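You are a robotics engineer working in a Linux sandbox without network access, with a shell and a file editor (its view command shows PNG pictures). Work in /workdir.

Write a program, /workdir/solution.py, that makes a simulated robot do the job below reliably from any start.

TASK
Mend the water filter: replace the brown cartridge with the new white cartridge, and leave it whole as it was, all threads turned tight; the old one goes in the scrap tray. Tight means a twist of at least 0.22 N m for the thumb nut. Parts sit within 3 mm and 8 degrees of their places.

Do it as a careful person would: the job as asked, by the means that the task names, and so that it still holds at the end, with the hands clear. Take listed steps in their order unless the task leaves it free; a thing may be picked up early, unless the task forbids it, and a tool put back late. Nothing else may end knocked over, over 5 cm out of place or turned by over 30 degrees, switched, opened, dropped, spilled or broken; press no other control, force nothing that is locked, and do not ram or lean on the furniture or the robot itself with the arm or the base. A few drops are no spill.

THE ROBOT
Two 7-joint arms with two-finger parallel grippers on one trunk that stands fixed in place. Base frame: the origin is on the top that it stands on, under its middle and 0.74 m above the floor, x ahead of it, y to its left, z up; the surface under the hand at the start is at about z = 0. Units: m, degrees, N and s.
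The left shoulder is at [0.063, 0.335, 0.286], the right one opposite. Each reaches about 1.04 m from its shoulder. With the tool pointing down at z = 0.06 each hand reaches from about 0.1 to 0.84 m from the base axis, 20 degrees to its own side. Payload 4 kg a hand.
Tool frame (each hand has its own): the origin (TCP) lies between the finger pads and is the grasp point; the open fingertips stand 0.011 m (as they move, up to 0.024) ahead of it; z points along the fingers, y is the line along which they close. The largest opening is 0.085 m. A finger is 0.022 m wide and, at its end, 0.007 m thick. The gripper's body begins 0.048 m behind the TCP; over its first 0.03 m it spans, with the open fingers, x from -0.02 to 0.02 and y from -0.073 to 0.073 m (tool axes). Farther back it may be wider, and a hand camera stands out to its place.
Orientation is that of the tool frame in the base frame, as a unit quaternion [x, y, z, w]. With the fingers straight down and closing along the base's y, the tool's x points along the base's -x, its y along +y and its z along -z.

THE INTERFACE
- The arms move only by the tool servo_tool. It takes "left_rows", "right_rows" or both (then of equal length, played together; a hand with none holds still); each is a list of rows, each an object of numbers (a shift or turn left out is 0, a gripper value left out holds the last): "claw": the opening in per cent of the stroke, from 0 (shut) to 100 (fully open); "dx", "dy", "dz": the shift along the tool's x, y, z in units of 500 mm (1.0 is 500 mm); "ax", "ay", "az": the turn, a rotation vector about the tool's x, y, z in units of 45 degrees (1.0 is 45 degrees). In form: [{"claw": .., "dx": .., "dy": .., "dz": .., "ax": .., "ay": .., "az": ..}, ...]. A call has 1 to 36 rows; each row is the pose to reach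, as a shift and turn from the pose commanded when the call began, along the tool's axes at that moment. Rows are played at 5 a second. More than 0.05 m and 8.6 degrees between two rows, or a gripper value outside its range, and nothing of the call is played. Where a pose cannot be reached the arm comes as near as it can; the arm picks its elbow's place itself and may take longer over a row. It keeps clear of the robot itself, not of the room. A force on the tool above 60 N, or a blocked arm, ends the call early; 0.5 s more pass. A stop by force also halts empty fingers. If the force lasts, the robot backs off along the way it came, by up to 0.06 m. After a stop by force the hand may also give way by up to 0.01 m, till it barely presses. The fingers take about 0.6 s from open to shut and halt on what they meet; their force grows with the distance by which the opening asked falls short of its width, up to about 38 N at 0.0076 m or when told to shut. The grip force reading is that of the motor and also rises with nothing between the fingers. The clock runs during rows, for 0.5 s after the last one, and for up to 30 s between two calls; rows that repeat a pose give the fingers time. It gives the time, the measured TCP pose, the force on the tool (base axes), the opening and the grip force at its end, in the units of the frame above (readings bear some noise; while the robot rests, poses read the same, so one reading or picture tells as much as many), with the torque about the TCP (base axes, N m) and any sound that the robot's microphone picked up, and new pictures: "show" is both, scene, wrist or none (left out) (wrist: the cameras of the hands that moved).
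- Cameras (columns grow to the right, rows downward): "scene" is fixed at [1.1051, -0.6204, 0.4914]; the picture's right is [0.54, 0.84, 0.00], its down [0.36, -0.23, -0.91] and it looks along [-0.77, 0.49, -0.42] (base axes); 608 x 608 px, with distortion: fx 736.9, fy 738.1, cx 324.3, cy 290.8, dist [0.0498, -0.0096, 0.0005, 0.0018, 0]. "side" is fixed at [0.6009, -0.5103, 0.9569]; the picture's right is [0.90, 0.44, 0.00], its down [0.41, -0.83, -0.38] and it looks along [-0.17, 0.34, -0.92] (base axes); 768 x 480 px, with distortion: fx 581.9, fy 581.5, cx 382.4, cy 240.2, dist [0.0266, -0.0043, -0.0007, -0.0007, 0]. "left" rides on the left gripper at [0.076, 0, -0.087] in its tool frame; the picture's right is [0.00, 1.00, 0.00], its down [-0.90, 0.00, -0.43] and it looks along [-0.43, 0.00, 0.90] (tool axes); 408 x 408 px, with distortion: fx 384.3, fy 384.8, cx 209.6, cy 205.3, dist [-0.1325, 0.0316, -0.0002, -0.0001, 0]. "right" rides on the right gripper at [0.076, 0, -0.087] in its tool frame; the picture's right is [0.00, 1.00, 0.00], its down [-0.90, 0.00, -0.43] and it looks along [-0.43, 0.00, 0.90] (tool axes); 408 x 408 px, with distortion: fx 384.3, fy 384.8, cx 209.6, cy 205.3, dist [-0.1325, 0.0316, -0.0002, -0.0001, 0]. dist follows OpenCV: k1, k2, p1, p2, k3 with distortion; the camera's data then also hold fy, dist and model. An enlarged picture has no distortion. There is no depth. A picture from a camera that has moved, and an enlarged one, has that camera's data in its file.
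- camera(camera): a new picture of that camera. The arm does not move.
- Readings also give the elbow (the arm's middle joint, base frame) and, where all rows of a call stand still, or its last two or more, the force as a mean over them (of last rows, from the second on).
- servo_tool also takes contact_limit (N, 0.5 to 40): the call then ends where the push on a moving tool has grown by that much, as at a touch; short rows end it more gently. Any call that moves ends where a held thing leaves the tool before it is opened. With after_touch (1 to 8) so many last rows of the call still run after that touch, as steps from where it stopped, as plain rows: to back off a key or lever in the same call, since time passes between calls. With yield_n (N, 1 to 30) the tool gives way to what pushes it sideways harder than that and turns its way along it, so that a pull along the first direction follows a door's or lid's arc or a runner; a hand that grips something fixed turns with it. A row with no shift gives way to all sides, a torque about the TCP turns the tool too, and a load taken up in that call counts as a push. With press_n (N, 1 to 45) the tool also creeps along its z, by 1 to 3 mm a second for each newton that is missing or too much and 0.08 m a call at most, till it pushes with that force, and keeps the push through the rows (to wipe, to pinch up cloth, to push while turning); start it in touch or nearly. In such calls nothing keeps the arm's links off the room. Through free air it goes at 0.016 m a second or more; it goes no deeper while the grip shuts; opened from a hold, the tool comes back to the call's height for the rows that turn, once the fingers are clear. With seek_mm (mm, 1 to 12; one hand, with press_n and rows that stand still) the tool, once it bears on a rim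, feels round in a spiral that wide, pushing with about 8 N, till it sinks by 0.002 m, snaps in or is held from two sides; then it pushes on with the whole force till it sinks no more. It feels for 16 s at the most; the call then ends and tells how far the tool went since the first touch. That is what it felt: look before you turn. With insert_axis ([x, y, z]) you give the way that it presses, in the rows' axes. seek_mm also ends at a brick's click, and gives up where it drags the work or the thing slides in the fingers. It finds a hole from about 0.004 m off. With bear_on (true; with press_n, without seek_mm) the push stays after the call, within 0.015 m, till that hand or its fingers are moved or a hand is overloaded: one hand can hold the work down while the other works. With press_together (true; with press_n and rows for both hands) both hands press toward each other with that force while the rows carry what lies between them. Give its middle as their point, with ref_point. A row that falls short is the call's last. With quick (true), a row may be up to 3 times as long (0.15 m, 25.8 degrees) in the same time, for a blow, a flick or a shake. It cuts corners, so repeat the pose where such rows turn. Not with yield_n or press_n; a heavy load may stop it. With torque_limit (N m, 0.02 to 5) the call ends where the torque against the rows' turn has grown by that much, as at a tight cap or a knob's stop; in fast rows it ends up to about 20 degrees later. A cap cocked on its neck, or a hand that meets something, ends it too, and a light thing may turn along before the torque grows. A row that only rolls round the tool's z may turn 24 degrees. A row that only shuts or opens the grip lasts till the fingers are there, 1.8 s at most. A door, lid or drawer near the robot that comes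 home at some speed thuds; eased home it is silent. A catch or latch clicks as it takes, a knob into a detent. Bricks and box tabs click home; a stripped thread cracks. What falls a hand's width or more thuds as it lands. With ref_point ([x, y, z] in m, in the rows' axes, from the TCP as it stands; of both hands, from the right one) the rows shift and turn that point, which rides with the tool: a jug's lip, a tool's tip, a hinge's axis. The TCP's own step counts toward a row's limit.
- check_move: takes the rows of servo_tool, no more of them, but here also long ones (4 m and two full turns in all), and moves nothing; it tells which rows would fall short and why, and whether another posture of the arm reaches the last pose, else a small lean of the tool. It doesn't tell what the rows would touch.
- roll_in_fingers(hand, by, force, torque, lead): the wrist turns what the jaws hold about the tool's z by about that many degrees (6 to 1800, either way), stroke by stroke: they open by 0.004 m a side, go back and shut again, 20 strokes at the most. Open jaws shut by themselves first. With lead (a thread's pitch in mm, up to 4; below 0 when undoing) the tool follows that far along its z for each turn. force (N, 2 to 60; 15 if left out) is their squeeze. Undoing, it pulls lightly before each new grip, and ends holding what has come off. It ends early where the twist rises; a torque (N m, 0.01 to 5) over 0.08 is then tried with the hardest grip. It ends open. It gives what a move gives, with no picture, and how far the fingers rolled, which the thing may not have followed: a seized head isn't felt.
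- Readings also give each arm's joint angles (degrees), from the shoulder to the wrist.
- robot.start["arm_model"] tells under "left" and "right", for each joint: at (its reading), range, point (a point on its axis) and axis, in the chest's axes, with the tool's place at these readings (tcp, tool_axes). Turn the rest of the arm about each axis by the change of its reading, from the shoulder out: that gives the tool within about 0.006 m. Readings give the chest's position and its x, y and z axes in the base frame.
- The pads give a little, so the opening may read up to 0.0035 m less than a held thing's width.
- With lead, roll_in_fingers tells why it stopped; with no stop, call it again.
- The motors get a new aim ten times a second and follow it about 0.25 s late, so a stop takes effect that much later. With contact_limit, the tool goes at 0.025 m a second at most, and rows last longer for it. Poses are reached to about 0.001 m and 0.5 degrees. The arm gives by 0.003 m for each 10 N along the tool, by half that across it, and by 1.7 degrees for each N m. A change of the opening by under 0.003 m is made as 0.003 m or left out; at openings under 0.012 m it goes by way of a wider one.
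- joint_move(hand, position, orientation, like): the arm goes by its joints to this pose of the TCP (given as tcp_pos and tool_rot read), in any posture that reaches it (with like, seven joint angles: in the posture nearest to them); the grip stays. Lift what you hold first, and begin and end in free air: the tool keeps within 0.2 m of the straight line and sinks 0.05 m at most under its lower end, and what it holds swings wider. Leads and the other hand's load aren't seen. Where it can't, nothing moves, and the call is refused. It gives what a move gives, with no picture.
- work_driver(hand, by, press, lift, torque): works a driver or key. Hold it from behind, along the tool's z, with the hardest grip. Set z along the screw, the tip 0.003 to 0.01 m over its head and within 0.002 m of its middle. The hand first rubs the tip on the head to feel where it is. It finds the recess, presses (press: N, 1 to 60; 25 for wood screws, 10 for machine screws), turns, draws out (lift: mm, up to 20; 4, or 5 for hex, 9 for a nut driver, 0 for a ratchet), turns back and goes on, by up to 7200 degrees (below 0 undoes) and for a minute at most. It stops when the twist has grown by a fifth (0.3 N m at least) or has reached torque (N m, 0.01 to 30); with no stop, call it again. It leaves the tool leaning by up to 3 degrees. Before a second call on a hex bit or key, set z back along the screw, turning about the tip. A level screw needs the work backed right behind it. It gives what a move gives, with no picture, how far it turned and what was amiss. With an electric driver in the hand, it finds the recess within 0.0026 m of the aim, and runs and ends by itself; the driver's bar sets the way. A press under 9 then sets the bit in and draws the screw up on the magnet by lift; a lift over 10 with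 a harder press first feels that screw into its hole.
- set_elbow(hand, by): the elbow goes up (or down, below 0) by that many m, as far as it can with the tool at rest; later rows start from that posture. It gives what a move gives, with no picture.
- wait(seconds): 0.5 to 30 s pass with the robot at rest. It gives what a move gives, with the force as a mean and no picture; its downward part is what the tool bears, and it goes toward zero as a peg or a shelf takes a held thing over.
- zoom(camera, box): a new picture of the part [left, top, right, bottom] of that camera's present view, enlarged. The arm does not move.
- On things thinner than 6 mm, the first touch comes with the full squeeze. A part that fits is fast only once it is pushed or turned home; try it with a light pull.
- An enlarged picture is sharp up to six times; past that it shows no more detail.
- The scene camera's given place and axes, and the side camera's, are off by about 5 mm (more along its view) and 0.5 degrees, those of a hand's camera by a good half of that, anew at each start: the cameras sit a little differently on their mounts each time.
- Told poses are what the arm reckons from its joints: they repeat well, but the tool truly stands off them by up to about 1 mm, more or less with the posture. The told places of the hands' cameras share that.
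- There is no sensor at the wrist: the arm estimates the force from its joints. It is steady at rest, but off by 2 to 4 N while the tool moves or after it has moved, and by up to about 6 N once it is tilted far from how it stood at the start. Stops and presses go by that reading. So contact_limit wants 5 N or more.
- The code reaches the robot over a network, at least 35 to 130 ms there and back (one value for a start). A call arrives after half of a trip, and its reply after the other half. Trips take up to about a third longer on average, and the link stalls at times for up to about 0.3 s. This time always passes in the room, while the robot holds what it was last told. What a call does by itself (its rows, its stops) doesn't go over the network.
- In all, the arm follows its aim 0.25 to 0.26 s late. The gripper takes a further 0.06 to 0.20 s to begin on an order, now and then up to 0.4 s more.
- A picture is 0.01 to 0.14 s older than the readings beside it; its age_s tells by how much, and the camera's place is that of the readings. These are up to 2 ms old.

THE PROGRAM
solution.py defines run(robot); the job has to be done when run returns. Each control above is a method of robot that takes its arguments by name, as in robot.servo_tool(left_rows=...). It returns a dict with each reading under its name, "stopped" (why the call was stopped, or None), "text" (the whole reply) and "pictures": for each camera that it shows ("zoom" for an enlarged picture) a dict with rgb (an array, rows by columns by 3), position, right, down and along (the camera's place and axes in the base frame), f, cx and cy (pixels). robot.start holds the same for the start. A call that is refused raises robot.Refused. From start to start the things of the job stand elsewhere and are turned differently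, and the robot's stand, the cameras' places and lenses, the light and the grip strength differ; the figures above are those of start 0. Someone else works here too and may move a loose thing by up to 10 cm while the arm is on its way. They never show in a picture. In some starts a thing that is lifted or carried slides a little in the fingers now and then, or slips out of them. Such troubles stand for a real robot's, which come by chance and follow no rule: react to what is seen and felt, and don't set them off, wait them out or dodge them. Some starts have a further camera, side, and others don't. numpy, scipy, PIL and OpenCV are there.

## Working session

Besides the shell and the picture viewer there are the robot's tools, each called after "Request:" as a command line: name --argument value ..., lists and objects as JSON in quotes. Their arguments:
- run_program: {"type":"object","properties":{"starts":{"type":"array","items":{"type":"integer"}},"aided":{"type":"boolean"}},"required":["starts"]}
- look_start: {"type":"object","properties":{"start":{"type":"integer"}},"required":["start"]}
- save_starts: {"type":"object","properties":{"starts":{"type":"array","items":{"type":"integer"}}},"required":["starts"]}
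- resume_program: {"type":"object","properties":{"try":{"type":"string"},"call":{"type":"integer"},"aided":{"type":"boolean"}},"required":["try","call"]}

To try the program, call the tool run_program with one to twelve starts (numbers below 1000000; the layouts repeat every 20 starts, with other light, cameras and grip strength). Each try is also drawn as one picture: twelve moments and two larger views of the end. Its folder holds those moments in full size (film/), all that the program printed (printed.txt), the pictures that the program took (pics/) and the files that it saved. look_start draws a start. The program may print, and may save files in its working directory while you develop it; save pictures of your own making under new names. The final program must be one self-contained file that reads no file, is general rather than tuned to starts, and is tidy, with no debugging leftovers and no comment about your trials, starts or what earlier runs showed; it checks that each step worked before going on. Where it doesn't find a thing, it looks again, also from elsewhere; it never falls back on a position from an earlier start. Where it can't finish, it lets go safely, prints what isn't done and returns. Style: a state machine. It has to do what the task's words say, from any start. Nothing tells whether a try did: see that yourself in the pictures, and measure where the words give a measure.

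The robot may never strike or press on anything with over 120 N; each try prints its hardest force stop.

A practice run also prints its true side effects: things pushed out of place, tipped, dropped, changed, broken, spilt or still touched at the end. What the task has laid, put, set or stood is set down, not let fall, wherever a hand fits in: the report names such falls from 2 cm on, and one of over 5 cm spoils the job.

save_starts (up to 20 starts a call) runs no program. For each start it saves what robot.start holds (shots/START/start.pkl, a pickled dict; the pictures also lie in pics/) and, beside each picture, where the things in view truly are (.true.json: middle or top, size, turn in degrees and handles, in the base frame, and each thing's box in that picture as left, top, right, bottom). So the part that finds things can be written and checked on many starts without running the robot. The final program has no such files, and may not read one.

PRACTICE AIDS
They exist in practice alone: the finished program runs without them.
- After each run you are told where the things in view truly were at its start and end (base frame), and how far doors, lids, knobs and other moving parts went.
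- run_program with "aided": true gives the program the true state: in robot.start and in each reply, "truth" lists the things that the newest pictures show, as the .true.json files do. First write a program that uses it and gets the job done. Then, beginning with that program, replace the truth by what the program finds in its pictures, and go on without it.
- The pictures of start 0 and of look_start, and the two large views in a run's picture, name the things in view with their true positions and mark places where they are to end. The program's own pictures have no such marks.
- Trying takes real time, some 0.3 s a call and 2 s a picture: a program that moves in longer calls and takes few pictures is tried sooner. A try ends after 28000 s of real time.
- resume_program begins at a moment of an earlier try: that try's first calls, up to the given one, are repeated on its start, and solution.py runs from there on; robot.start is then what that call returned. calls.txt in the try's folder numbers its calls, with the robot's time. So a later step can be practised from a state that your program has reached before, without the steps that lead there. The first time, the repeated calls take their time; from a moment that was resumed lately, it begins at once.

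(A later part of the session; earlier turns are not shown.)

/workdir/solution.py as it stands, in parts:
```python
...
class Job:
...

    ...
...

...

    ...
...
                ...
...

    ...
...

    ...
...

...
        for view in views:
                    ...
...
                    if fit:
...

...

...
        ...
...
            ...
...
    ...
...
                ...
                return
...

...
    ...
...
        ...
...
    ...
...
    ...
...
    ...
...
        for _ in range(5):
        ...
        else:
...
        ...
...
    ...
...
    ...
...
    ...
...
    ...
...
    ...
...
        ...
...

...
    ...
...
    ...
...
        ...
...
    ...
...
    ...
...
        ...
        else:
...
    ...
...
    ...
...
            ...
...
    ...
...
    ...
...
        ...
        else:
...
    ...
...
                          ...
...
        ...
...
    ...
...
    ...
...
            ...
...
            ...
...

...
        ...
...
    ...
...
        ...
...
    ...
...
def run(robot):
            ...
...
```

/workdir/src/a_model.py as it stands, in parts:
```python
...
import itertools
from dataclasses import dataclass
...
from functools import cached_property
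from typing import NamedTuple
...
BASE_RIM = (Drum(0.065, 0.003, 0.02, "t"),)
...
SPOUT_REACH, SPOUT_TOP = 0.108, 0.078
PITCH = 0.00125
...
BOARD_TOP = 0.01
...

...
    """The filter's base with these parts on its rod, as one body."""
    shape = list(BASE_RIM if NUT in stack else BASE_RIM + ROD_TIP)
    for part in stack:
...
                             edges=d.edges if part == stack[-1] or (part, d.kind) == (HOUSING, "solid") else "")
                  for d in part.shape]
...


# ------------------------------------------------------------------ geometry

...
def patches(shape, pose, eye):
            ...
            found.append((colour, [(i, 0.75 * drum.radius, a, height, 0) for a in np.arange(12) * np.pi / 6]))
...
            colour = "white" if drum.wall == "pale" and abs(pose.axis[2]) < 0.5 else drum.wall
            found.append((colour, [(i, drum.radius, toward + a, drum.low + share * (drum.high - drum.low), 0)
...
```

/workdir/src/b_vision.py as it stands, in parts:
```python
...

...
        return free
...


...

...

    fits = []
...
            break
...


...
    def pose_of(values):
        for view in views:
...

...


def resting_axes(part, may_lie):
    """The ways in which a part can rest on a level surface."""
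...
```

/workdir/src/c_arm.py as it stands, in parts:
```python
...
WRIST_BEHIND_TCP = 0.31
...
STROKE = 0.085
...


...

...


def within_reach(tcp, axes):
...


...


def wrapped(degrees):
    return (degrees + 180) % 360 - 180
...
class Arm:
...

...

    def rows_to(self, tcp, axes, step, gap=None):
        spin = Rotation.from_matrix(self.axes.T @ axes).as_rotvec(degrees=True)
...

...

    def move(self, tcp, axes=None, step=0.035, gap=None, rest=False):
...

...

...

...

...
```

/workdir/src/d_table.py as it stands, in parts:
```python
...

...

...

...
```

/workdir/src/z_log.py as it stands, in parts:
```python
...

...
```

View /workdir/pics/m.png

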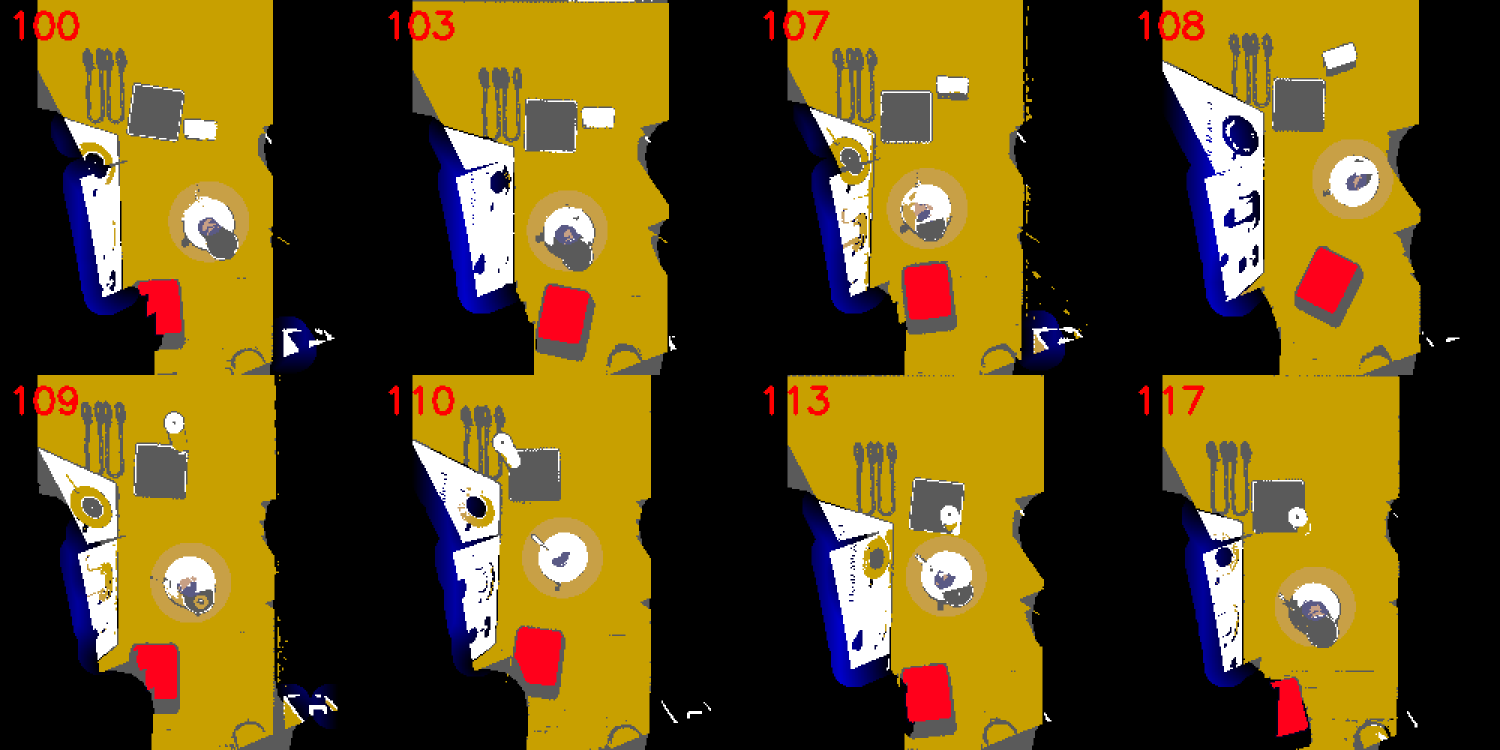

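```bash
cd /workdir; ls src; python3 - <<'E'
s=open('src/a_model.py').read()
old='''        if drum.wall and drum.edges and distance > drum.radius + 0.12 * abs(level):
'''
new='''        facing = (distance - drum.radius) / np.hypot(distance, level)
        if drum.wall and drum.edges and facing > max(0.12, 0.008 / (drum.high - drum.low)):
'''
assert old in s; s=s.replace(old,new); open('src/a_model.py','w').write(s)

s=open('src/d_table.py').read()
old=s[s.index('    def extent(self):'):s.index('    def heights(self')]
new='''    def largest(self, region):
        count, labels = cv2.connectedComponents(region.astype(np.uint8))
        return region if count < 2 else labels == 1 + np.bincount(labels[region] - 1).argmax()

    def extent(self):
        """The table top, with what stands in the midst of it."""
        wood = self.grown(self.largest(self.depth_in(self.maps["wood"]) > 0.012), 0.012)
        return wood | self.grown(self.maps["tray"], 0.02) | ~self.grown(~self.grown(wood, 0.1), 0.1)

'''
s=s.replace(old,new); open('src/d_table.py','w').write(s)

s=open('src/c_arm.py').read()
old=s[s.index('    def rows_to(self'):s.index('    def align(self')]
new='''    def rows_through(self, poses, gap=None):
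        return [row(self.axes.T @ (tcp - self.tcp), Rotation.from_matrix(self.axes.T @ axes).as_rotvec(degrees=True),
                    gap) for tcp, axes in poses]

    def rows_to(self, tcp, axes, step, gap=None):
        spin = Rotation.from_matrix(self.axes.T @ axes).as_rotvec(degrees=True)
        count = int(np.clip(np.ceil(max(np.linalg.norm(tcp - self.tcp) / step, np.linalg.norm(spin) / 7)), 1, 34))
        return [row(self.axes.T @ (tcp - self.tcp) * i / count, spin * i / count, gap) for i in range(1, count + 1)]

    def can_follow(self, poses):
        return "every row is in reach" in self.robot.check_move(**{f"{self.side}_rows": self.rows_through(poses)})["text"]

    def move(self, tcp, axes=None, step=0.035, gap=None, rest=False):
        """Go straight to a pose through free air; with `rest`, come fully to rest there."""
        rows = self.rows_to(tcp, self.axes if axes is None else axes, step, gap)
        stopped = self.play(rows + rows[-1:] * (2 if rest else 0))
        if stopped:
            raise Setback(stopped)

'''
s=s.replace(old,new)
old=s[s.index('def within_reach('):s.index('def wrapped(')]
new='''def wrist_from_shoulder(tcp, axes):
    return tcp - WRIST_BEHIND_TCP * axes[:, 2] - SHOULDER


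def within_reach(tcp, axes):
    return REACH[0] < np.linalg.norm(wrist_from_shoulder(tcp, axes)) < REACH[1]


def drawn_into_reach(tcp, axes):
    """The nearest place at the same height that is not too far away for the arm."""
    wrist = wrist_from_shoulder(tcp, axes)
    spare = np.sqrt(max(REACH[1] ** 2 - wrist[2] ** 2, 0)) - np.linalg.norm(wrist[:2])
    return tcp + min(spare, 0) * unit(on_table(wrist))


'''
s=s.replace(old,new).replace('STROKE = 0.085\n','REACH = (0.25, 0.718)           # of the wrist, from the shoulder\nSTROKE = 0.085\n')
s=s.replace('''    def set_gap(self, gap):
        self.play([row(gap=gap)])
''','''    def set_gap(self, gap):
        self.play([row(gap=gap)])

    def roll(self, degrees, rate=20, gap=None, **options):
        """Turn about the tool's z, counter-clockwise from above; first set the opening, if one is given."""
        count = int(np.ceil(abs(degrees) / rate))
        rows = [row(spin=(0, 0, -degrees * i / count), gap=gap) for i in range(gap is None, count + 1)]
        return self.play(rows, **options)
''')
open('src/c_arm.py','w').write(s)
E
cat > src/e_job.py <<'E'
# ------------------------------------------------------------------ the job

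AS_FOUND = [OLD, COLLAR, HOUSING, NUT]
MENDED = [NEW, COLLAR, HOUSING, NUT]
THREAD = 0.008                  # how far the nut rises before it is free
NUT_STROKE = 120                # degrees; a whole number of the nut's flats
TIGHT = 0.38                    # N m; well over the twist asked for, and too little to turn the base
MOST_SETBACKS = 25

# Where the hand camera looks, from how far and with what tilt of the tool. The first two cover the table.
SURVEY = (((0.72, -0.17), 0.55, 50), ((0.42, -0.18), 0.5, 0), ((0.45, -0.18), 0.55, 55), ((0.72, -0.17), 0.42, 15),
          ((0.27, -0.16), 0.42, 0), ((0.55, -0.3), 0.45, 5), ((0.85, -0.1), 0.5, 55))


class State(Enum):
    SURVEY = auto()
    CALIBRATE = auto()
    CHOOSE = auto()
    UNSCREW = auto()
    TAKE_OFF = auto()
    FIND = auto()
    FETCH = auto()
    PARK = auto()
    DISCARD = auto()
    FIT = auto()
    SCREW_DOWN = auto()
    TIGHTEN = auto()
    INSPECT = auto()
    RECOVER = auto()
    GIVE_UP = auto()
    END = auto()


def note(*words):
    pass


class Job:
    """What is known of the work, and one method for each state; each returns the next state."""

    def __init__(self, robot):
        self.robot = robot
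        self.arm = Arm(robot, "right")
        self.eye = Eye(self.arm)
        self.table = Table()
        self.site = None                # where the filter's axis meets the table
        self.stack = list(AS_FOUND)     # the parts on the rod, from the bottom up
        self.loose = {NEW: None}        # the pose of each part off the rod, or None if it has to be looked for
        self.held = None                # the part in the hand and its pose in the tool's axes
        self.nut_rise = 0.0             # how far the nut stands over its seat
        self.calibrated = self.discarded = self.tight = False
        self.setbacks = 0

    # -------------------------------------------------------------- moving about

    def obstacles(self, but=None):
        return self.table.heights(self.site, [(p, pose) for p, pose in self.loose.items() if pose and p != but])

    def hang(self, axes):
        """How far the hand and its load reach under the TCP."""
        lowest = (hand_points(self.arm.gap) @ axes.T)[:, 2].min()
        if self.held:
            lowest = min(lowest, underside(self.held[0], from_tool(self.held[1], np.zeros(3), axes)))
        return -lowest

    def route(self, tcp, axes):
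        """Up, across over everything on the way, and down to a pose."""
        start, attitude = self.arm.tcp, self.arm.axes
        turning = np.degrees(Rotation.from_matrix(attitude.T @ axes).magnitude())
        near = self.table.distance_to(start, tcp) < (0.05 if turning < 30 else 0.12)
        level = self.obstacles()[near].max(initial=0) + max(self.hang(attitude), self.hang(axes)) + 0.015
        over = [(drawn_into_reach(on_table(point) + max(point[2], level) * UP, facing), facing)
                for point, facing in ((start, attitude), (tcp, axes))]
        return over + [(tcp, axes)]

    def travel(self, tcp, axes, gap=None):
        if np.linalg.norm(tcp - self.arm.tcp) > 0.02 or angle_between(axes[:, 0], self.arm.axes[:, 0]) > 15:
            for point, facing in self.route(tcp, axes)[:-1]:
                if min(np.linalg.norm(point - self.arm.tcp), np.linalg.norm(point - tcp)) > 0.002:
                    self.arm.move(point, facing, gap=gap)
        self.arm.move(tcp, axes, gap=gap, rest=True)

    def best(self, options, gap, but=None):
        """The cheapest option that the arm reaches and that keeps the hand off other things."""
        heights, hand, rated = self.obstacles(but), hand_points(gap), []
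        for cost, tcp, axes in options:
            if within_reach(tcp, axes) and within_reach(tcp + stand_off(axes), axes):
                points = tcp + hand @ axes.T
                overlap = np.maximum(self.table.at(heights, points) - points[:, 2], 0)
                rated.append(Option(cost + 30 * overlap.max() + 2 * overlap.sum(), tcp, axes))
        for option in sorted(rated, key=lambda option: option.cost)[:25]:
            _, tcp, axes = option
            if self.arm.can_follow(self.route(tcp + stand_off(axes), axes) + [(tcp, axes)]):
                note("option", round(option.cost, 2), tcp.round(3), "yaw", round(bearing(axes[:, 0])), "z", axes[:, 2].round(2))
                return option
        raise Setback("no way to reach there")

    # -------------------------------------------------------------- looking

    def look(self, point=None, radius=None):
        return self.eye.look(point, radius, self.held)

    def survey_views(self, order=None):
        """Pictures of the table from one viewpoint after the other, entered in the map."""
        for index in order or range(len(SURVEY)):
            place, distance, tilt = SURVEY[index]
            axes = hand_axes(outward(on_table(place)), tilt)
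            self.travel(self.eye.viewpoint(on_table(place), distance, axes), axes, None if self.held else STROKE)
            view = self.look()
            self.table.note(view)
            yield view

    def map_table(self):
        self.table = Table()
        return list(self.survey_views((0, 1)))

    def places(self, part, centre=None, radius=1.0):
        """Where a part may rest: on the table, away from the other parts, or on the filter's base."""
        region = self.table.extent()
        if centre is not None:
            region = (region | (self.table.distance_to(centre) < 0.02)) & (self.table.distance_to(centre) < radius)
        for other, pose in self.loose.items():
            if pose and other != part:
                region &= self.table.distance_to(middle(other, pose)) > other.radius + 0.005
        levels = np.full(region.shape, 0.003)
        if part in self.loose and self.site is not None:
            region &= self.table.distance_to(self.site) > HOUSING.radius + 0.005
            levels[self.table.distance_to(self.site) < BASE_RADIUS] = BASE_TOP
        return self.table.grid[region] + levels[region][:, None] * UP

    def search(self, part, views):
        """Find a part, or the filter, in the wide pictures as they are taken; enlargements confirm it."""
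        for view in views:
            for guess in detect(view, part, self.places(part), part in self.loose)[:3]:
                if guess.score > 0.4:
                    centre = middle(part, guess.pose)
                    fit = self.nearby(self.look(centre, part.height / 2 + 0.04), part, centre, 0.03)
                    note("search", part.name, centre.round(3), f"{guess.edges:.2f} {guess.colour:.2f}", fit and f"{fit.edges:.2f}")
                    if fit:
                        return fit.pose
        raise Setback(f"the {part.name} is not to be seen")

    def nearby(self, view, part, centre, radius):
        """The best fit of a part within `radius` of a place, if it is a good one."""
        fits = detect(view, part, self.places(part, centre, radius), part in self.loose)[:3]
        if part in self.loose:
            fits = [fit_loose(view, part, fit.pose) for fit in fits]
        return max((fit for fit in fits if fit.good), key=lambda fit: fit.score, default=None)

    def sight_filter(self, stack=None):
        """Look for the filter from where the hand is, and update its site. Tells how far it was off."""
        body = assembly(stack or self.stack, self.nut_rise)
        view = self.look(self.site + 0.09 * UP, 0.07)
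        fit = fit_resting(view, body.shape, Pose(self.site, UP), 0.006, 0.0004)
        note("filter", len(stack or self.stack), (fit.pose.foot * 1000).round(1), f"{fit.edges:.2f} {fit.colour:.2f}")
        if not fit.good:
            fit = self.nearby(self.look(), body, self.site, 0.13)
        if not fit:
            self.site = None
            raise Setback("the filter is not where it was")
        shift, self.site = np.linalg.norm(on_table(fit.pose.foot) - self.site), on_table(fit.pose.foot)
        return shift

    def over_filter(self, height, yaw=0, gap=None):
        """Bring the empty hand to that height over the rod, wherever the filter now stands."""
        for _ in range(3):
            self.travel(self.site + height * UP, hand_axes(outward(self.site) + yaw), gap)
            if self.sight_filter() < 0.008:
                return
        raise Setback("the filter keeps moving")

    def on_rod(self, part):
        """Whether a part is seen on top of the stack."""
        self.travel(self.site + 0.2 * UP, hand_axes(outward(self.site)), STROKE)
        rise = self.nut_rise if part == NUT else 0.0
        shape = tuple(d._replace(edges=d.edges.replace("b", "")) for d in part.shape if d.face)
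        fit = fit_outline([self.look(self.site + 0.11 * UP, 0.05)], shape,
                          lambda shift: Pose(self.site + (part.seat + rise) * UP + shift, UP), [0.002] * 3, 0.004)
        note("on rod", part.name, (fit.values * 1000).round(1), f"{fit.edges:.2f} {fit.colour:.2f}")
        return fit.good and np.linalg.norm(fit.values) < 0.006

    # -------------------------------------------------------------- holding

    def gripping(self, part):
        return -0.005 < self.arm.gap - 2 * part.radius < 0.003

    def take(self, part, pose, tcp, axes):
        """Lower the open hand to a grasp, and shut it on the part."""
        self.arm.align(tcp + 0.6 * stand_off(axes), axes)
        if self.arm.feel(tcp, step=0.004, limit=7) and np.linalg.norm(self.arm.tcp - tcp) > 0.007:
            raise Setback(f"the hand met something on its way to the {part.name}")
        if not self.arm.reply["stopped"]:
            self.arm.align(tcp, axes)
        self.arm.set_gap(0)
        if not self.gripping(part):
            raise Setback(f"the fingers missed the {part.name}")
        foot, axis = to_tool(pose, *self.arm.measured())
        if part.reversible and axis[2] > 0.1:
            foot, axis = foot + part.height * axis, -axis
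        self.held = (part, Pose(foot * [1, 0, 1], unit(axis * [1, 0, 1])))

    def check_hold(self):
        """See how the part now sits in the fingers."""
        part, pose = self.held
        if not self.gripping(part):
            raise Setback(f"the {part.name} has left the fingers")
        centre = middle(part, from_tool(pose, self.arm.tcp, self.arm.axes))
        fit = fit_held(self.eye.look(centre, max(0.032, 0.62 * part.height)), part, pose)
        note("hold", part.name, (fit.pose.foot * 1000).round(1), f"slant {slant_of(fit.pose):.1f} was", (pose.foot * 1000).round(1), f"{slant_of(pose):.1f}", f"{fit.edges:.2f} {fit.colour:.2f}")
        if fit.good:
            self.held = (part, fit.pose)
        return fit.good

    def held_squarely(self):
        """Whether the grasp will do to thread the part over the rod."""
        part, pose = self.held
        top = pose.foot + part.height * pose.axis
        return abs(slant_of(pose)) < (4 if part == NUT else 12) and abs(top[0]) < (0.003 if part == NUT else 0.008)

    def let_go(self):
        part, self.held = self.held[0], None
        self.arm.set_gap(open_gap(part))
        self.arm.move(self.arm.tcp + stand_off(self.arm.axes), step=0.012, rest=True)

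    def put_down(self, spots, level, upright_only):
        """Set the held part down on one of the places that `spots()` rates, after a fresh look at it."""
        for _ in range(5):
            part, held = self.held
            places = [(cost, place + level * UP) for cost, place in spots()]
            _, tcp, axes = self.best(placing_options(part, held, places, upright_only), open_gap(part))
            spot = middle(part, from_tool(held, tcp, axes))
            self.travel(drawn_into_reach(tcp + stand_off(axes), axes), axes)
            self.table.note(self.look(), replace=True)
            if len(spots(at=spot)):
                break
        else:
            raise Setback(f"no free place for the {part.name}")
        self.check_hold()
        pose = from_tool(self.held[1], tcp, axes)
        if upright_only is False or abs(pose.axis[2]) < 0.98:
            lying = abs(pose.axis[2]) < 0.6
            axes = squared(axes, self.held[1], unit(on_table(pose.axis)) if lying else UP) if not upright_only else axes
        pose = resting(part, on_table(spot) + level * UP, axes @ self.held[1].axis)
        tcp = pose.foot - axes @ self.held[1].foot
        self.arm.move(tcp + 0.016 * UP, axes, step=0.015)
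        if not self.arm.feel(tcp - 0.012 * UP):
            raise Setback(f"nothing bore the {part.name}")
        note("touch", ((self.arm.tcp - tcp) * 1000).round(1))
        if self.arm.tcp[2] > tcp[2] + 0.013:
            raise Setback(f"something is in the way of the {part.name}")
        self.loose[part] = resting(part, on_table(spot) + level * UP,
                                   UP if pose.axis[2] > 0.6 else unit(on_table(pose.axis)))
        self.let_go()

    def best_spots(self, merit, at=None):
        """The best places on a map of merits, a few centimetres apart; with `at`, that place if it has merit."""
        if at is not None:
            return [(0, at)] if np.isfinite(self.table.at(merit, at)) else []
        spots = []
        while len(spots) < 12 and np.isfinite(merit).any():
            cell = np.unravel_index(merit.argmax(), merit.shape)
            spots.append((-merit[cell], self.table.grid[cell]))
            merit = np.where(self.table.distance_to(spots[-1][1]) < self.spacing, -np.inf, merit)
        return spots

    def table_spots(self, at=None):
        """Bare wood near the filter, with room for the hand all round."""
        bare = self.table.grown(self.table.depth_in(self.table.maps["wood"]) > 0.006, 0.01)
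        room = self.table.depth_in(bare & (self.obstacles() == 0))
        merit = 12 * np.minimum(room, 0.085) - 1.5 * self.table.distance_to(self.site)
        self.spacing = 0.05
        return self.best_spots(np.where(room > (0.04 if at is None else 0.03), merit, -np.inf), at)

    def tray_spots(self, at=None):
        room = self.table.depth_in(self.table.maps["tray"])
        self.spacing = 0.012
        return self.best_spots(np.where(room > (0.033 if at is None else 0.029), 20 * room, -np.inf), at)

    def in_tray(self, part, pose):
        tray = ~self.table.grown(~self.table.grown(self.table.largest(self.table.maps["tray"]), 0.05), 0.05)
        return bool(self.table.at(tray, middle(part, pose))) and underside(part, pose) < TRAY_RIM / 2

    # -------------------------------------------------------------- the nut

    def nut_grasp(self):
        """The nut's pose on the rod, and where the TCP goes to take it."""
        pose = Pose(self.site + (NUT.seat + self.nut_rise) * UP, UP)
        return pose, grasp_tcp(NUT, pose, hand_axes(0))

    def go_to_nut(self, yaw):
        """Bring the open fingers round the nut, turned by `yaw` from their easiest attitude."""
        self.over_filter(0.19, yaw, open_gap(NUT))
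        pose, tcp = self.nut_grasp()
        self.take(NUT, pose, tcp, hand_axes(outward(self.site) + yaw))
        self.held = None

    def regrip_nut(self, turned):
        """After a stroke of so many degrees, open, go back and take the nut again."""
        self.nut_rise = float(np.clip(self.nut_rise + PITCH * turned / 360, 0, THREAD + 0.002))
        if self.arm.roll(-turned, gap=open_gap(NUT)):
            raise Setback(self.arm.reply["stopped"])
        self.arm.move(on_table(self.arm.tcp) + self.nut_grasp()[1][2] * UP, gap=0)
        self.arm.set_gap(0)
        if not self.gripping(NUT):
            raise Setback("the fingers missed the thumb nut")

    def nut_is_fast(self):
        """Try the held nut with a light pull."""
        start = self.arm.tcp
        self.arm.move(start, rest=True)
        before = self.arm.read("contact_force")[2]
        self.arm.move(start + 0.003 * UP, rest=True)
        pull = before - self.arm.read("contact_force")[2]
        note("pull", round(pull, 1), round(self.nut_rise * 1000, 1))
        self.arm.move(start)
        return pull > 4

    # -------------------------------------------------------------- the states

    def survey(self):
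        """Move the idle hand aside, map the table and find the filter."""
        if not self.calibrated:
            idle = Arm(self.robot, "left") if not self.setbacks else None
            if idle:
                idle.move(idle.tcp + 0.06 * UP)
                idle.move(IDLE_PLACE)
                axes = hand_axes(0, SURVEY[0][2])
                self.arm.unwind(self.eye.viewpoint(on_table(SURVEY[0][0]), SURVEY[0][1], axes), axes)
        views = self.map_table()
        self.eye.wood_tint = float(np.mean([view.wood_tint for view in views]))
        body = assembly(self.stack, self.nut_rise)
        self.site = on_table(self.search(body, itertools.chain(views[1:], self.survey_views((2, 0, 3, 4, 5)))).foot)
        return State.CHOOSE if self.calibrated else State.CALIBRATE

    def calibrate(self):
        """Find how the camera really sits on the hand, from pictures of the filter at three rolls of the wrist."""
        self.travel(self.site + 0.27 * UP, hand_axes(outward(self.site)))
        self.sight_filter()
        self.over_filter(0.27)
        views = [self.look(self.site + 0.07 * UP, 0.09)]
        self.arm.move(self.site + 0.19 * UP, rest=True)
        for degrees in (0, 115, -230):
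            if degrees:
                self.arm.roll_wrist(degrees)
                self.arm.move(self.arm.tcp, rest=True)
            views.append(self.look(self.site + NUT.seat * UP, 0.05))
        self.arm.roll_wrist(115)
        fit = fit_mount(views, assembly(self.stack).shape, self.site)
        note("mount", (fit.pose.foot * 1000).round(1), (fit.values[3:6] * 1000).round(1), np.degrees(fit.values[6:]).round(2), f"{fit.edges:.2f}")
        if fit.edges < 0.65:
            raise Setback("the pictures of the filter do not agree")
        self.eye.mount, self.site, self.calibrated = fit.values[3:], on_table(fit.pose.foot), True
        return State.CHOOSE

    def wanted(self):
        """The part that has to go on the rod next, if any."""
        if OLD not in self.stack and self.discarded and len(self.stack) < len(MENDED):
            return MENDED[len(self.stack)]
        return None

    def choose(self):
        if self.site is None:
            return State.SURVEY
        if not self.calibrated:
            return State.CALIBRATE
        if self.held:
            if self.held_squarely() and self.held[0] in (OLD, self.wanted()):
                return State.DISCARD if self.held[0] == OLD else State.FIT
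            return State.PARK
        if None in self.loose.values():
            return State.FIND
        if OLD in self.stack:
            return State.UNSCREW if NUT in self.stack else State.TAKE_OFF
        if self.stack != MENDED:
            return State.FETCH
        return State.INSPECT if self.tight else State.SCREW_DOWN

    def unscrew(self):
        """Turn the nut off the rod, stroke by stroke, and lift it away."""
        self.go_to_nut(-NUT_STROKE / 2)
        if self.nut_rise == 0:
            self.arm.move(self.arm.tcp - 0.002 * UP)
        for _ in range(36):
            if self.arm.roll(NUT_STROKE):
                raise Setback(self.arm.reply["stopped"])
            if self.nut_rise > 0.8 * THREAD and not self.nut_is_fast():
                break
            self.regrip_nut(NUT_STROKE)
        else:
            raise Setback("the thumb nut does not come off")
        self.held = (NUT, Pose(np.array([0, 0, self.arm.tcp[2] - self.nut_grasp()[0].foot[2]]), -UP))
        return self.lift_off()

    def take_off(self):
        """Take the top part of the stack and draw it off the rod."""
        part = self.stack[-1]
        self.over_filter(0.18, gap=open_gap(part))
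        pose, axes = Pose(self.site + part.seat * UP, UP), hand_axes(outward(self.site))
        self.take(part, pose, grasp_tcp(part, pose, axes), axes)
        return self.lift_off()

    def lift_off(self):
        part, pose = self.held
        self.stack.pop()
        clear = on_table(self.arm.tcp) + (ROD_TOP + 0.015 + pose.foot[2]) * UP
        if self.arm.feel(self.arm.tcp + 0.008 * UP, limit=9):
            self.stack.append(part)
            self.held = None
            raise Setback(f"the {part.name} is still fast")
        self.arm.move(clear, step=0.012, rest=True)
        self.check_hold()
        return State.CHOOSE

    def find(self):
        """Look for a part whose place is not known: on the rod, then all over the table."""
        part = next(part for part, pose in self.loose.items() if pose is None)
        if part.seat >= sum(p.height for p in self.stack[:1]) and (part != NEW or self.discarded) and part not in self.stack:
            if self.could_be_on_rod(part) and self.on_rod(part):
                self.stack.append(part)
                del self.loose[part]
                return State.CHOOSE
        self.loose[part] = self.search(part, self.survey_views())
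        if part == OLD:
            self.map_table()
            self.discarded = self.in_tray(OLD, self.loose[OLD])
        return State.CHOOSE

    def could_be_on_rod(self, part):
        return part in (AS_FOUND[len(self.stack):][:1] + [self.wanted()])

    def fetch(self):
        """Take up the part that is needed next, after a last look at it from close by."""
        part = self.wanted() or OLD
        for _ in range(4):
            pose = self.loose[part]
            _, tcp, axes = self.best(grasp_options(part, pose), open_gap(part), but=part)
            self.travel(tcp + stand_off(axes), axes, open_gap(part))
            fit = fit_loose(self.look(middle(part, pose), part.height / 2 + 0.03), part, pose)
            note("loose", part.name, (middle(part, fit.pose) * 1000).round(1), fit.pose.axis.round(2), f"{fit.edges:.2f} {fit.colour:.2f}")
            if not fit.good:
                fit = self.nearby(self.look(), part, middle(part, pose), 0.13)
            self.loose[part] = fit and fit.pose
            if not fit:
                return State.CHOOSE
            if (np.linalg.norm(middle(part, fit.pose) - middle(part, pose)) < 0.012
                    and angle_between(fit.pose.axis, pose.axis) < 8):
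                break
        else:
            raise Setback(f"the {part.name} keeps moving")
        _, tcp, axes = min(grasp_options(part, fit.pose),
                           key=lambda option: Rotation.from_matrix(option.axes.T @ axes).magnitude())
        self.take(part, fit.pose, tcp, axes)
        del self.loose[part]
        self.arm.move(drawn_into_reach(self.arm.tcp + 0.025 * UP, axes), step=0.01, rest=True)
        self.check_hold()
        return State.CHOOSE

    def park(self):
        self.put_down(self.table_spots, 0.0, upright_only=False)
        return State.CHOOSE

    def discard(self):
        self.put_down(self.tray_spots, TRAY_FLOOR, upright_only=True)
        self.discarded = True
        return State.CHOOSE

    def fit(self):
        """Thread the held part over the rod and lower it to its seat."""
        part = self.held[0]

        def hand_for(height, back=0.0):
            axes = squared(hand_axes(outward(self.site)), self.held[1], UP)
            foot = self.site + height * UP - back * heading(outward(self.site))
            return foot - axes @ self.held[1].foot, axes

        for _ in range(3):
            self.travel(*hand_for(ROD_TOP + 0.016, back=part.radius + 0.014))
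            if self.sight_filter() < 0.008:
                break
        else:
            raise Setback("the filter keeps moving")
        tip = fit_outline([self.look(self.site + ROD_TOP * UP, 0.02)], ROD_TIP,
                          lambda shift: Pose(self.site + shift, UP), [0.002, 0.002, 0.0002], 0.002)
        note("tip", (tip.values * 1000).round(1), f"{tip.edges:.2f}")
        if tip.good:
            self.site = on_table(tip.pose.foot)
        if not self.check_hold() or not self.held_squarely():
            return State.PARK
        self.arm.move(*hand_for(ROD_TOP + 0.012))
        self.arm.align(*hand_for(ROD_TOP + 0.005))
        entry = ROD_TOP - part.shape[0].low * (part == HOUSING)
        seat = part.seat + THREAD * (part == NUT)
        for height, step in ((entry + 0.004, 0.004), (entry - 0.006, 0.0015), (seat + 0.005, 0.004), (seat - 0.008, 0.0015)):
            tcp = hand_for(height)[0]
            if tcp[2] < self.arm.tcp[2] - 0.002 and self.arm.feel(tcp, step):
                break
        over_seat = from_tool(self.held[1], *self.arm.measured()).foot[2] - seat
        note("seat", part.name, round(over_seat * 1000, 1), self.arm.read("contact_force"), bool(self.arm.reply["stopped"]))
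        if over_seat > 0.003:
            raise Setback(f"the {part.name} did not go down to its seat")
        self.stack.append(part)
        if part == NUT:
            return self.start_nut()
        self.let_go()
        if not self.on_rod(part):
            self.stack.pop()
            self.loose[part] = None
        return State.CHOOSE

    def start_nut(self):
        """Turn the nut, which has just been set on the rod, about its own axis till its thread has caught."""
        pivot = from_tool(self.held[1], self.arm.tcp, self.arm.axes).foot
        self.nut_rise, self.held = THREAD, None
        for degrees in (100, -200):
            swings = [turn(UP, a) for a in np.linspace(0, degrees, 26)[1:]]
            self.arm.play(self.arm.rows_through([(pivot + s @ (self.arm.tcp - pivot), s @ self.arm.axes) for s in swings]))
            note("start", degrees, self.arm.read("tcp_pos"), self.arm.read("contact_force"), self.arm.reply["stopped"])
        self.nut_is_fast()
        self.arm.set_gap(open_gap(NUT))
        self.arm.move(self.arm.tcp + stand_off(self.arm.axes), step=0.012, rest=True)
        return State.CHOOSE

    def screw_down(self):
        """Run the nut down, stroke by stroke, till it bears on the housing."""
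        self.go_to_nut(NUT_STROKE / 2)
        for stroke in range(30):
            if self.arm.roll(-NUT_STROKE, rate=12, torque_limit=0.25):
                note("torque stop", stroke, round(self.nut_rise * 1000, 1), self.arm.reply["stopped"])
                return State.TIGHTEN
            if stroke < 4:
                self.nut_is_fast()
            self.regrip_nut(-NUT_STROKE)
        raise Setback("the thumb nut does not run down")

    def tighten(self):
        reply = self.robot.roll_in_fingers(hand="right", by=40, force=38, torque=TIGHT, lead=1000 * PITCH)
        self.arm.reply = reply
        self.arm.tcp, self.arm.axes = self.arm.measured()
        note("tighten", reply["stopped"], reply.get("fingers rolled"))
        self.tight = "torque asked for" in (reply["stopped"] or "")
        self.nut_rise = 0.0
        self.arm.set_gap(open_gap(NUT))
        self.arm.move(self.arm.tcp + stand_off(self.arm.axes), step=0.012, rest=True)
        return State.CHOOSE

    def inspect(self):
        self.over_filter(0.2, gap=STROKE)
        self.on_rod(NUT)
        self.arm.move(self.arm.tcp + 0.1 * UP)
        print("Done: the new cartridge is in, the nut is tight and the old cartridge stands in the scrap tray.")
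        return State.END

    def recover(self):
        """Free the hand, or note that its load is gone, and rise clear of everything."""
        if self.held and not self.gripping(self.held[0]):
            self.loose[self.held[0]], self.held = None, None
        if not self.held and self.arm.gap > 0.01:
            self.arm.set_gap(self.arm.gap + 0.012)
        rise = max(0.03, 0.16 + self.hang(self.arm.axes) - self.arm.tcp[2]) if self.arm.tcp[2] < 0.3 else 0.0
        self.arm.move(drawn_into_reach(self.arm.tcp + rise * UP, self.arm.axes), step=0.012, rest=True)
        return State.CHOOSE

    def give_up(self):
        print("Not done.")
        return State.END


def run(robot):
    job, state = Job(robot), State.SURVEY
    while state is not State.END:
        try:
            if state is not State.CHOOSE:
                note(f"[{job.arm.reply['time']:.0f}]", state.name)
            state = getattr(job, state.name.lower())()
        except (Setback, robot.Refused) as trouble:
            print(f"Setback in {state.name}: {trouble}")
            job.setbacks += 1
            state = State.RECOVER if job.setbacks < MOST_SETBACKS else State.GIVE_UP
E
python3 - <<'E'
import os; os.chdir('/workdir')
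s=open('src/a_model.py').read()
s=s.replace('from dataclasses import dataclass, field\n','from dataclasses import dataclass\nfrom enum import Enum, auto\n')
old=s[s.index('def assembly('):s.index('# ------------------------------------------------------------------ geometry')]
new='''def assembly(stack, nut_rise=0.0):
    """The filter's base with these parts on its rod, as one body."""
    shape = list(BASE_RIM if NUT in stack else BASE_RIM + ROD_TIP)
    for part in stack:
        seat = part.seat + nut_rise * (part == NUT)
        shape += [d._replace(low=d.low + seat, high=d.high + seat,
                             edges=d.edges if part == stack[-1] or (part, d.kind) == (HOUSING, "solid") else "")
                  for d in part.shape]
    return Part("filter", tuple(shape), BASE_RADIUS, NUT.seat + NUT.height)


'''
s=s.replace(old,new).replace('BASE_TOP = 0.022\n','BASE_RADIUS, BASE_TOP = 0.065, 0.022\n').replace('TRAY_FLOOR, TRAY_RIM, TRAY_REACH = 0.004, 0.03, 0.096','TRAY_FLOOR, TRAY_RIM = 0.004, 0.03')
open('src/a_model.py','w').write(s)
s=open('src/c_arm.py').read()
s=s.replace('STROKE = 0.085\n','STROKE = 0.085\nIDLE_PLACE = np.array([0.45, 0.3, 0.42])\n'); open('src/c_arm.py','w').write(s)
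s=open('src/b_vision.py').read()
s=s.replace('''def resting_axes(part''','''def fit_loose(view, part, pose):
    """Fit a part that rests near `pose`, on the table or on anything flat that lies on it."""
    free = fit_resting(view, part.shape, pose, 0.008, 0.01)
    found = underside(part, free.pose)
    level = min((0.0, TRAY_FLOOR, BOARD_TOP, BASE_TOP), key=lambda level: abs(level - found))
    if abs(level - found) > 0.003:
        return free
    sight = free.pose.foot - view.eye
    return fit_resting(view, part.shape, Pose(free.pose.foot + sight * (level - found) / sight[2], free.pose.axis),
                       0.0, 0.0005)


def fit_held(view, part, expected):
    """Fit the part in the fingers, where it may have slid or swung. The pose is in the tool's axes."""
    tcp, axes, gap = view.hand
    pivot = (fingertip(gap) - 0.008) * UP

    def in_tool(values):
        swing = turn([0, 1, 0], values[3]) @ turn([1, 0, 0], values[4])
        return Pose(pivot + swing @ (expected.foot - pivot) + values[:3], swing @ expected.axis)

    fits = []
    for slide, swing in itertools.product((0, 0.007, 0.014), (0, -12, 12, -25, 25)):
        start = np.array([*(-slide * axes[2] * [1, 0, 1]), swing, 0])
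        fit = fit_outline([view], part.shape, lambda values: from_tool(in_tool(start + values), tcp, axes),
                          [0.005, 0.0007, 0.005, 8, 0.7], 0.005)
        fits.append(fit._replace(pose=in_tool(start + fit.values)))
        if fit.edges > 0.85:
            break
    return max(fits, key=lambda fit: fit.score)


def fit_mount(views, shape, site):
    """Fit an upright shape's place together with the error of the camera's mount."""
    def pose_of(values):
        for view in views:
            view.remount(values[3:])
        return Pose(site + values[:3], UP)

    return fit_outline(views, shape, pose_of, [0.01, 0.01, 0.0005] + [0.003] * 3 + [0.006] * 3, 0.01)


def resting_axes(part''')
open('src/b_vision.py','w').write(s)
s=open('src/z_log.py').read()
s+='''

def note(*words):
    with open('notes.txt', 'a') as f:
        print(*words, f'#{len(LOG)}', file=f)
_print = print
def print(*words, **k):
    if 'file' not in k: note(*words)
    _print(*words, **k)
MOST_SETBACKS = 6
'''
open('src/z_log.py','w').write(s)
E
cat > mk.sh <<'E'
#!/bin/bash
# development build: sources + hooks
cd /workdir; cat src/[a-x]_*.py "$@" src/z_log.py > solution.py; python3 -c "import solution"
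E
./mk.sh; cat > t9.py <<'E'
from dev import *
for s in (100,103,107,108,109,110,113,117):
    L=log(f'start{s}'); T={t['name']:t for l in L for t in l['truth']}
    c=on_table(T['thumb nut']['centre'])
    vs=[view(L[i]) for i in (4,5,6,7)]
    f=fit_mount(vs,assembly(AS_FOUND).shape,c+[0.003,-0.002,0]); m=f.values[3:]
    w=np.array(T['white cartridge']['centre']); lying=w[2]<0.03
    ax=heading(T['white cartridge']['yaw']+90) if lying else UP
    g=fit_loose(view(L[8],m),NEW,resting(NEW,on_table(w)+[0.003,0.003,0.003],ax))
    t0=time.time(); o=sorted([o for o in grasp_options(NEW,g.pose) if within_reach(o.tcp,o.axes) and within_reach(o.tcp+stand_off(o.axes),o.axes)],key=lambda o:o.cost)
    print(s,f'{f.edges:.2f}',(f.pose.foot-c)*1000,m[:3]*1000,np.degrees(m[3:]),'| white',f'{g.edges:.2f} {g.colour:.2f}',(middle(NEW,g.pose)-w)*1000,f'{angle_between(ax,g.pose.axis):.1f}',len(o),o and (round(o[0].cost,2),o[0].tcp,o[0].axes[:,2]))
E
python3 t9.py
```

```text
a_model.py
b_vision.py
c_arm.py
d_table.py
z_log.py
100 0.71 [ 0.57  0.71 -0.08] [ 2.94  0.28 -3.82] [-0.05  0.18  0.01] | white 0.98 1.00 [2.04 0.44 3.68] 0.2 26 (np.float64(1.3), array([ 0.68, -0.23,  0.03]), array([ 0.04,  0.5 , -0.87]))
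103 0.71 [ 0.8  -1.36 -0.08] [ 0.29 -2.54 -3.85] [-0.5   0.02  0.01] | white 1.00 1.00 [ 1.74 -1.1   3.77] 0.7 20 (np.float64(1.28), array([ 0.72, -0.28,  0.03]), array([ 0.01,  0.5 , -0.87]))
107 0.77 [ 0.27 -0.39 -0.1 ] [ 0.93  0.56 -5.05] [-0.32  0.45  0.14] | white 1.00 0.98 [ 1.11 -0.19  3.4 ] 0.3 10 (np.float64(1.37), array([ 0.79, -0.24,  0.04]), array([ 0.19,  0.49, -0.85]))
108 0.72 [-2.49  0.26 -0.04] [ 0.19  1.01 -1.94] [ 0.35 -0.01 -0.07] | white 0.99 1.00 [-2.16  0.27  3.35] 0.4 4 (np.float64(2.39), array([ 0.87, -0.23,  0.04]), array([ 0.32,  0.11, -0.94]))
109 0.77 [1.12 1.27 0.06] [-0.41  1.24  3.6 ] [-0.47  0.22  0.23] | white 1.00 1.00 [-0.29  0.46  0.97] 0.0 68 (np.float64(1.06), array([ 0.83, -0.15,  0.08]), array([ 0.33,  0.08, -0.94]))
110 0.83 [ 1.38 -1.2  -0.08] [-1.38  0.79 -2.6 ] [ 0.17 -0.03  0.04] | white 1.00 1.00 [ 1.16 -1.    0.5 ] 0.0 68 (np.float64(1.06), array([ 0.79, -0.04,  0.08]), array([ 0.32,  0.13, -0.94]))
113 0.79 [ 1.34 -0.06  0.02] [ 0.38 -2.95 -2.14] [-0.57  0.01 -0.05] | white 0.99 1.00 [ 1.25 -0.03  1.31] 0.0 178 (np.float64(0.0), array([ 0.64, -0.2 ,  0.08]), array([ 0.,  0., -1.]))
117 0.84 [2.03 1.64 0.03] [ 1.36 -2.17 -0.99] [-0.45  0.03  0.12] | white 0.98 1.00 [2.36 1.63 0.8 ] 0.0 170 (np.float64(0.0), array([ 0.63, -0.14,  0.08]), array([ 0.,  0., -1.]))
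```

Request:
run_program --starts '[124,120,129]' --aided true

```text
start 124: the program did not end by itself; ended at 17944 s after 15819 calls; force stops 0; side effects: wf candle is still touched; picture: runs/013_start124/film.png
truly, at the start (base frame, m): filter base middle [0.445, -0.122, 0.065], turned -17.0 degrees; white cartridge middle [0.73, -0.152, 0.048], turned -139.0 degrees; sealing collar middle [0.447, -0.128, 0.105], turned -17.0 degrees; filter housing middle [0.447, -0.128, 0.07], turned -17.0 degrees; thumb nut middle [0.447, -0.128, 0.127], turned -17.0 degrees; brown cartridge middle [0.447, -0.128, 0.06], turned -17.0 degrees; scrap top [0.198, -0.145, 0.004], turned -1.0 degrees; filter leaflet middle [0.43, 0.115, 0.133], turned 0.0 degrees; scrap tray middle [0.198, -0.145, 0.015], turned -1.0 degrees; teal shorts middle [0.424, 0.322, 0.031], its own corners (two of the hem, then the upper outer ends) [[0.391, 0.269, 0.001], [0.491, 0.23, 0.001], [0.493, 0.406, 0.001], [0.362, 0.349, 0.002]], the middle of its top edge [0.339, 0.407, 0.001], 20% lying open
truly, at the end (base frame, m): filter base middle [0.445, -0.122, 0.065], turned -18.0 degrees; white cartridge middle [0.413, -0.148, 0.199], turned -137.0 degrees; sealing collar middle [0.583, -0.268, 0.007], turned -39.0 degrees; filter housing middle [0.314, -0.273, 0.048], turned -33.0 degrees; thumb nut middle [0.483, -0.316, 0.01], turned 16.0 degrees; brown cartridge middle [0.201, -0.139, 0.042], turned 8.0 degrees; scrap top [0.198, -0.145, 0.004], turned -1.0 degrees; filter leaflet middle [0.43, 0.115, 0.133], turned 0.0 degrees; scrap tray middle [0.198, -0.145, 0.015], turned -1.0 degrees; small blue board middle [0.674, -0.116, 0.005], turned 10.0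 degrees; teal shorts middle [0.424, 0.322, 0.031], its own corners (two of the hem, then the upper outer ends) [[0.391, 0.269, 0.001], [0.491, 0.23, 0.001], [0.493, 0.406, 0.001], [0.362, 0.349, 0.002]], the middle of its top edge [0.339, 0.407, 0.001], 20% lying open; drip hose middle [0.73, 0.025, 0.003]

start 120: the program did not end by itself; ended at 20252 s after 17900 calls; force stops 0; side effects: wf candle is still touched; picture: runs/013_start120/film.png
truly, at the start (base frame, m): filter base middle [0.447, -0.211, 0.065], turned -30.0 degrees; white cartridge middle [0.685, -0.202, 0.019], turned -5.0 degrees; sealing collar middle [0.447, -0.219, 0.105], turned -30.0 degrees; filter housing middle [0.447, -0.219, 0.07], turned -30.0 degrees; thumb nut middle [0.447, -0.219, 0.127], turned -30.0 degrees; brown cartridge middle [0.447, -0.219, 0.06], turned -30.0 degrees; scrap top [0.217, -0.089, 0.004], turned 4.0 degrees; filter leaflet middle [0.461, 0.108, 0.133], turned 2.0 degrees
truly, at the end (base frame, m): filter base middle [0.447, -0.211, 0.065], turned -29.0 degrees; white cartridge middle [0.271, -0.304, 0.038], turned 168.0 degrees; sealing collar middle [0.364, -0.058, 0.007], turned -3.0 degrees; filter housing middle [0.606, -0.318, 0.048], turned -45.0 degrees; thumb nut middle [0.582, -0.075, 0.01], turned 41.0 degrees; brown cartridge middle [0.205, -0.088, 0.042], turned 14.0 degrees; scrap top [0.217, -0.089, 0.004], turned 4.0 degrees; scrap tray middle [0.217, -0.089, 0.015], turned 4.0 degrees; teal shorts middle [0.474, 0.322, 0.031], its own corners (two of the hem, then the upper outer ends) [[0.441, 0.269, 0.001], [0.541, 0.23, 0.001], [0.543, 0.406, 0.001], [0.412, 0.349, 0.002]], the middle of its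 top edge [0.389, 0.407, 0.001], 20% lying open; filter leaflet middle [0.461, 0.108, 0.133], turned 2.0 degrees

start 129: the program ran to its end; ended at 1537 s after 1236 calls; force stops 0; side effects: none; picture: runs/013_start129/film.png
truly, at the start (base frame, m): filter base middle [0.478, -0.168, 0.065], turned 32.0 degrees; white cartridge middle [0.832, -0.148, 0.048], turned 59.0 degrees; sealing collar middle [0.484, -0.171, 0.105], turned 32.0 degrees; filter housing middle [0.484, -0.171, 0.07], turned 32.0 degrees; thumb nut middle [0.484, -0.171, 0.127], turned 32.0 degrees; brown cartridge middle [0.484, -0.171, 0.06], turned 32.0 degrees; scrap top [0.24, -0.079, 0.004], turned -1.0 degrees; filter leaflet middle [0.53, 0.115, 0.133], turned 0.0 degrees
truly, at the end (base frame, m): filter base middle [0.478, -0.167, 0.065], turned 32.0 degrees; white cartridge middle [0.441, -0.281, 0.02], turned -28.0 degrees; sealing collar middle [0.633, -0.059, 0.007], turned 37.0 degrees; filter housing middle [0.644, -0.281, 0.048], turned 17.0 degrees; thumb nut middle [0.332, -0.286, 0.01], turned 84.0 degrees; brown cartridge middle [0.259, -0.101, 0.042], turned 64.0 degrees; scrap top [0.24, -0.079, 0.004], turned -1.0 degrees; scrap tray middle [0.24, -0.079, 0.015], turned -1.0 degrees; teal shorts middle [0.524, 0.322, 0.031], its own corners (two of the hem, then the upper outer ends) [[0.491, 0.269, 0.001], [0.591, 0.23, 0.001], [0.593, 0.406, 0.001], [0.462, 0.349, 0.002]], the middle of its top edge [0.439, 0.407, 0.001], 20% lying open; filter leaflet middle [0.53, 0.115, 0.133], turned 0.0 degrees
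Setback in PARK: stopped in row 4 (right hand): the held thing left the tool; the commanded pose is now the measured one
Setback in FETCH: stopped in row 5 (right hand): the held thing left the tool; the commanded pose is now the measured one
Setback in FETCH: stopped in row 5 (right hand): the held thing left the tool; the commanded pose is now the measured one
Setback in FIT: the white cartridge did not go down to its seat
Setback in FETCH: stopped in row 5 (right hand): the held thing left the tool; the commanded pose is now the measured one
Setback in FIT: stopped in row 4 (right hand): the held thing left the tool; the commanded pose is now the measured one
Not done.
```

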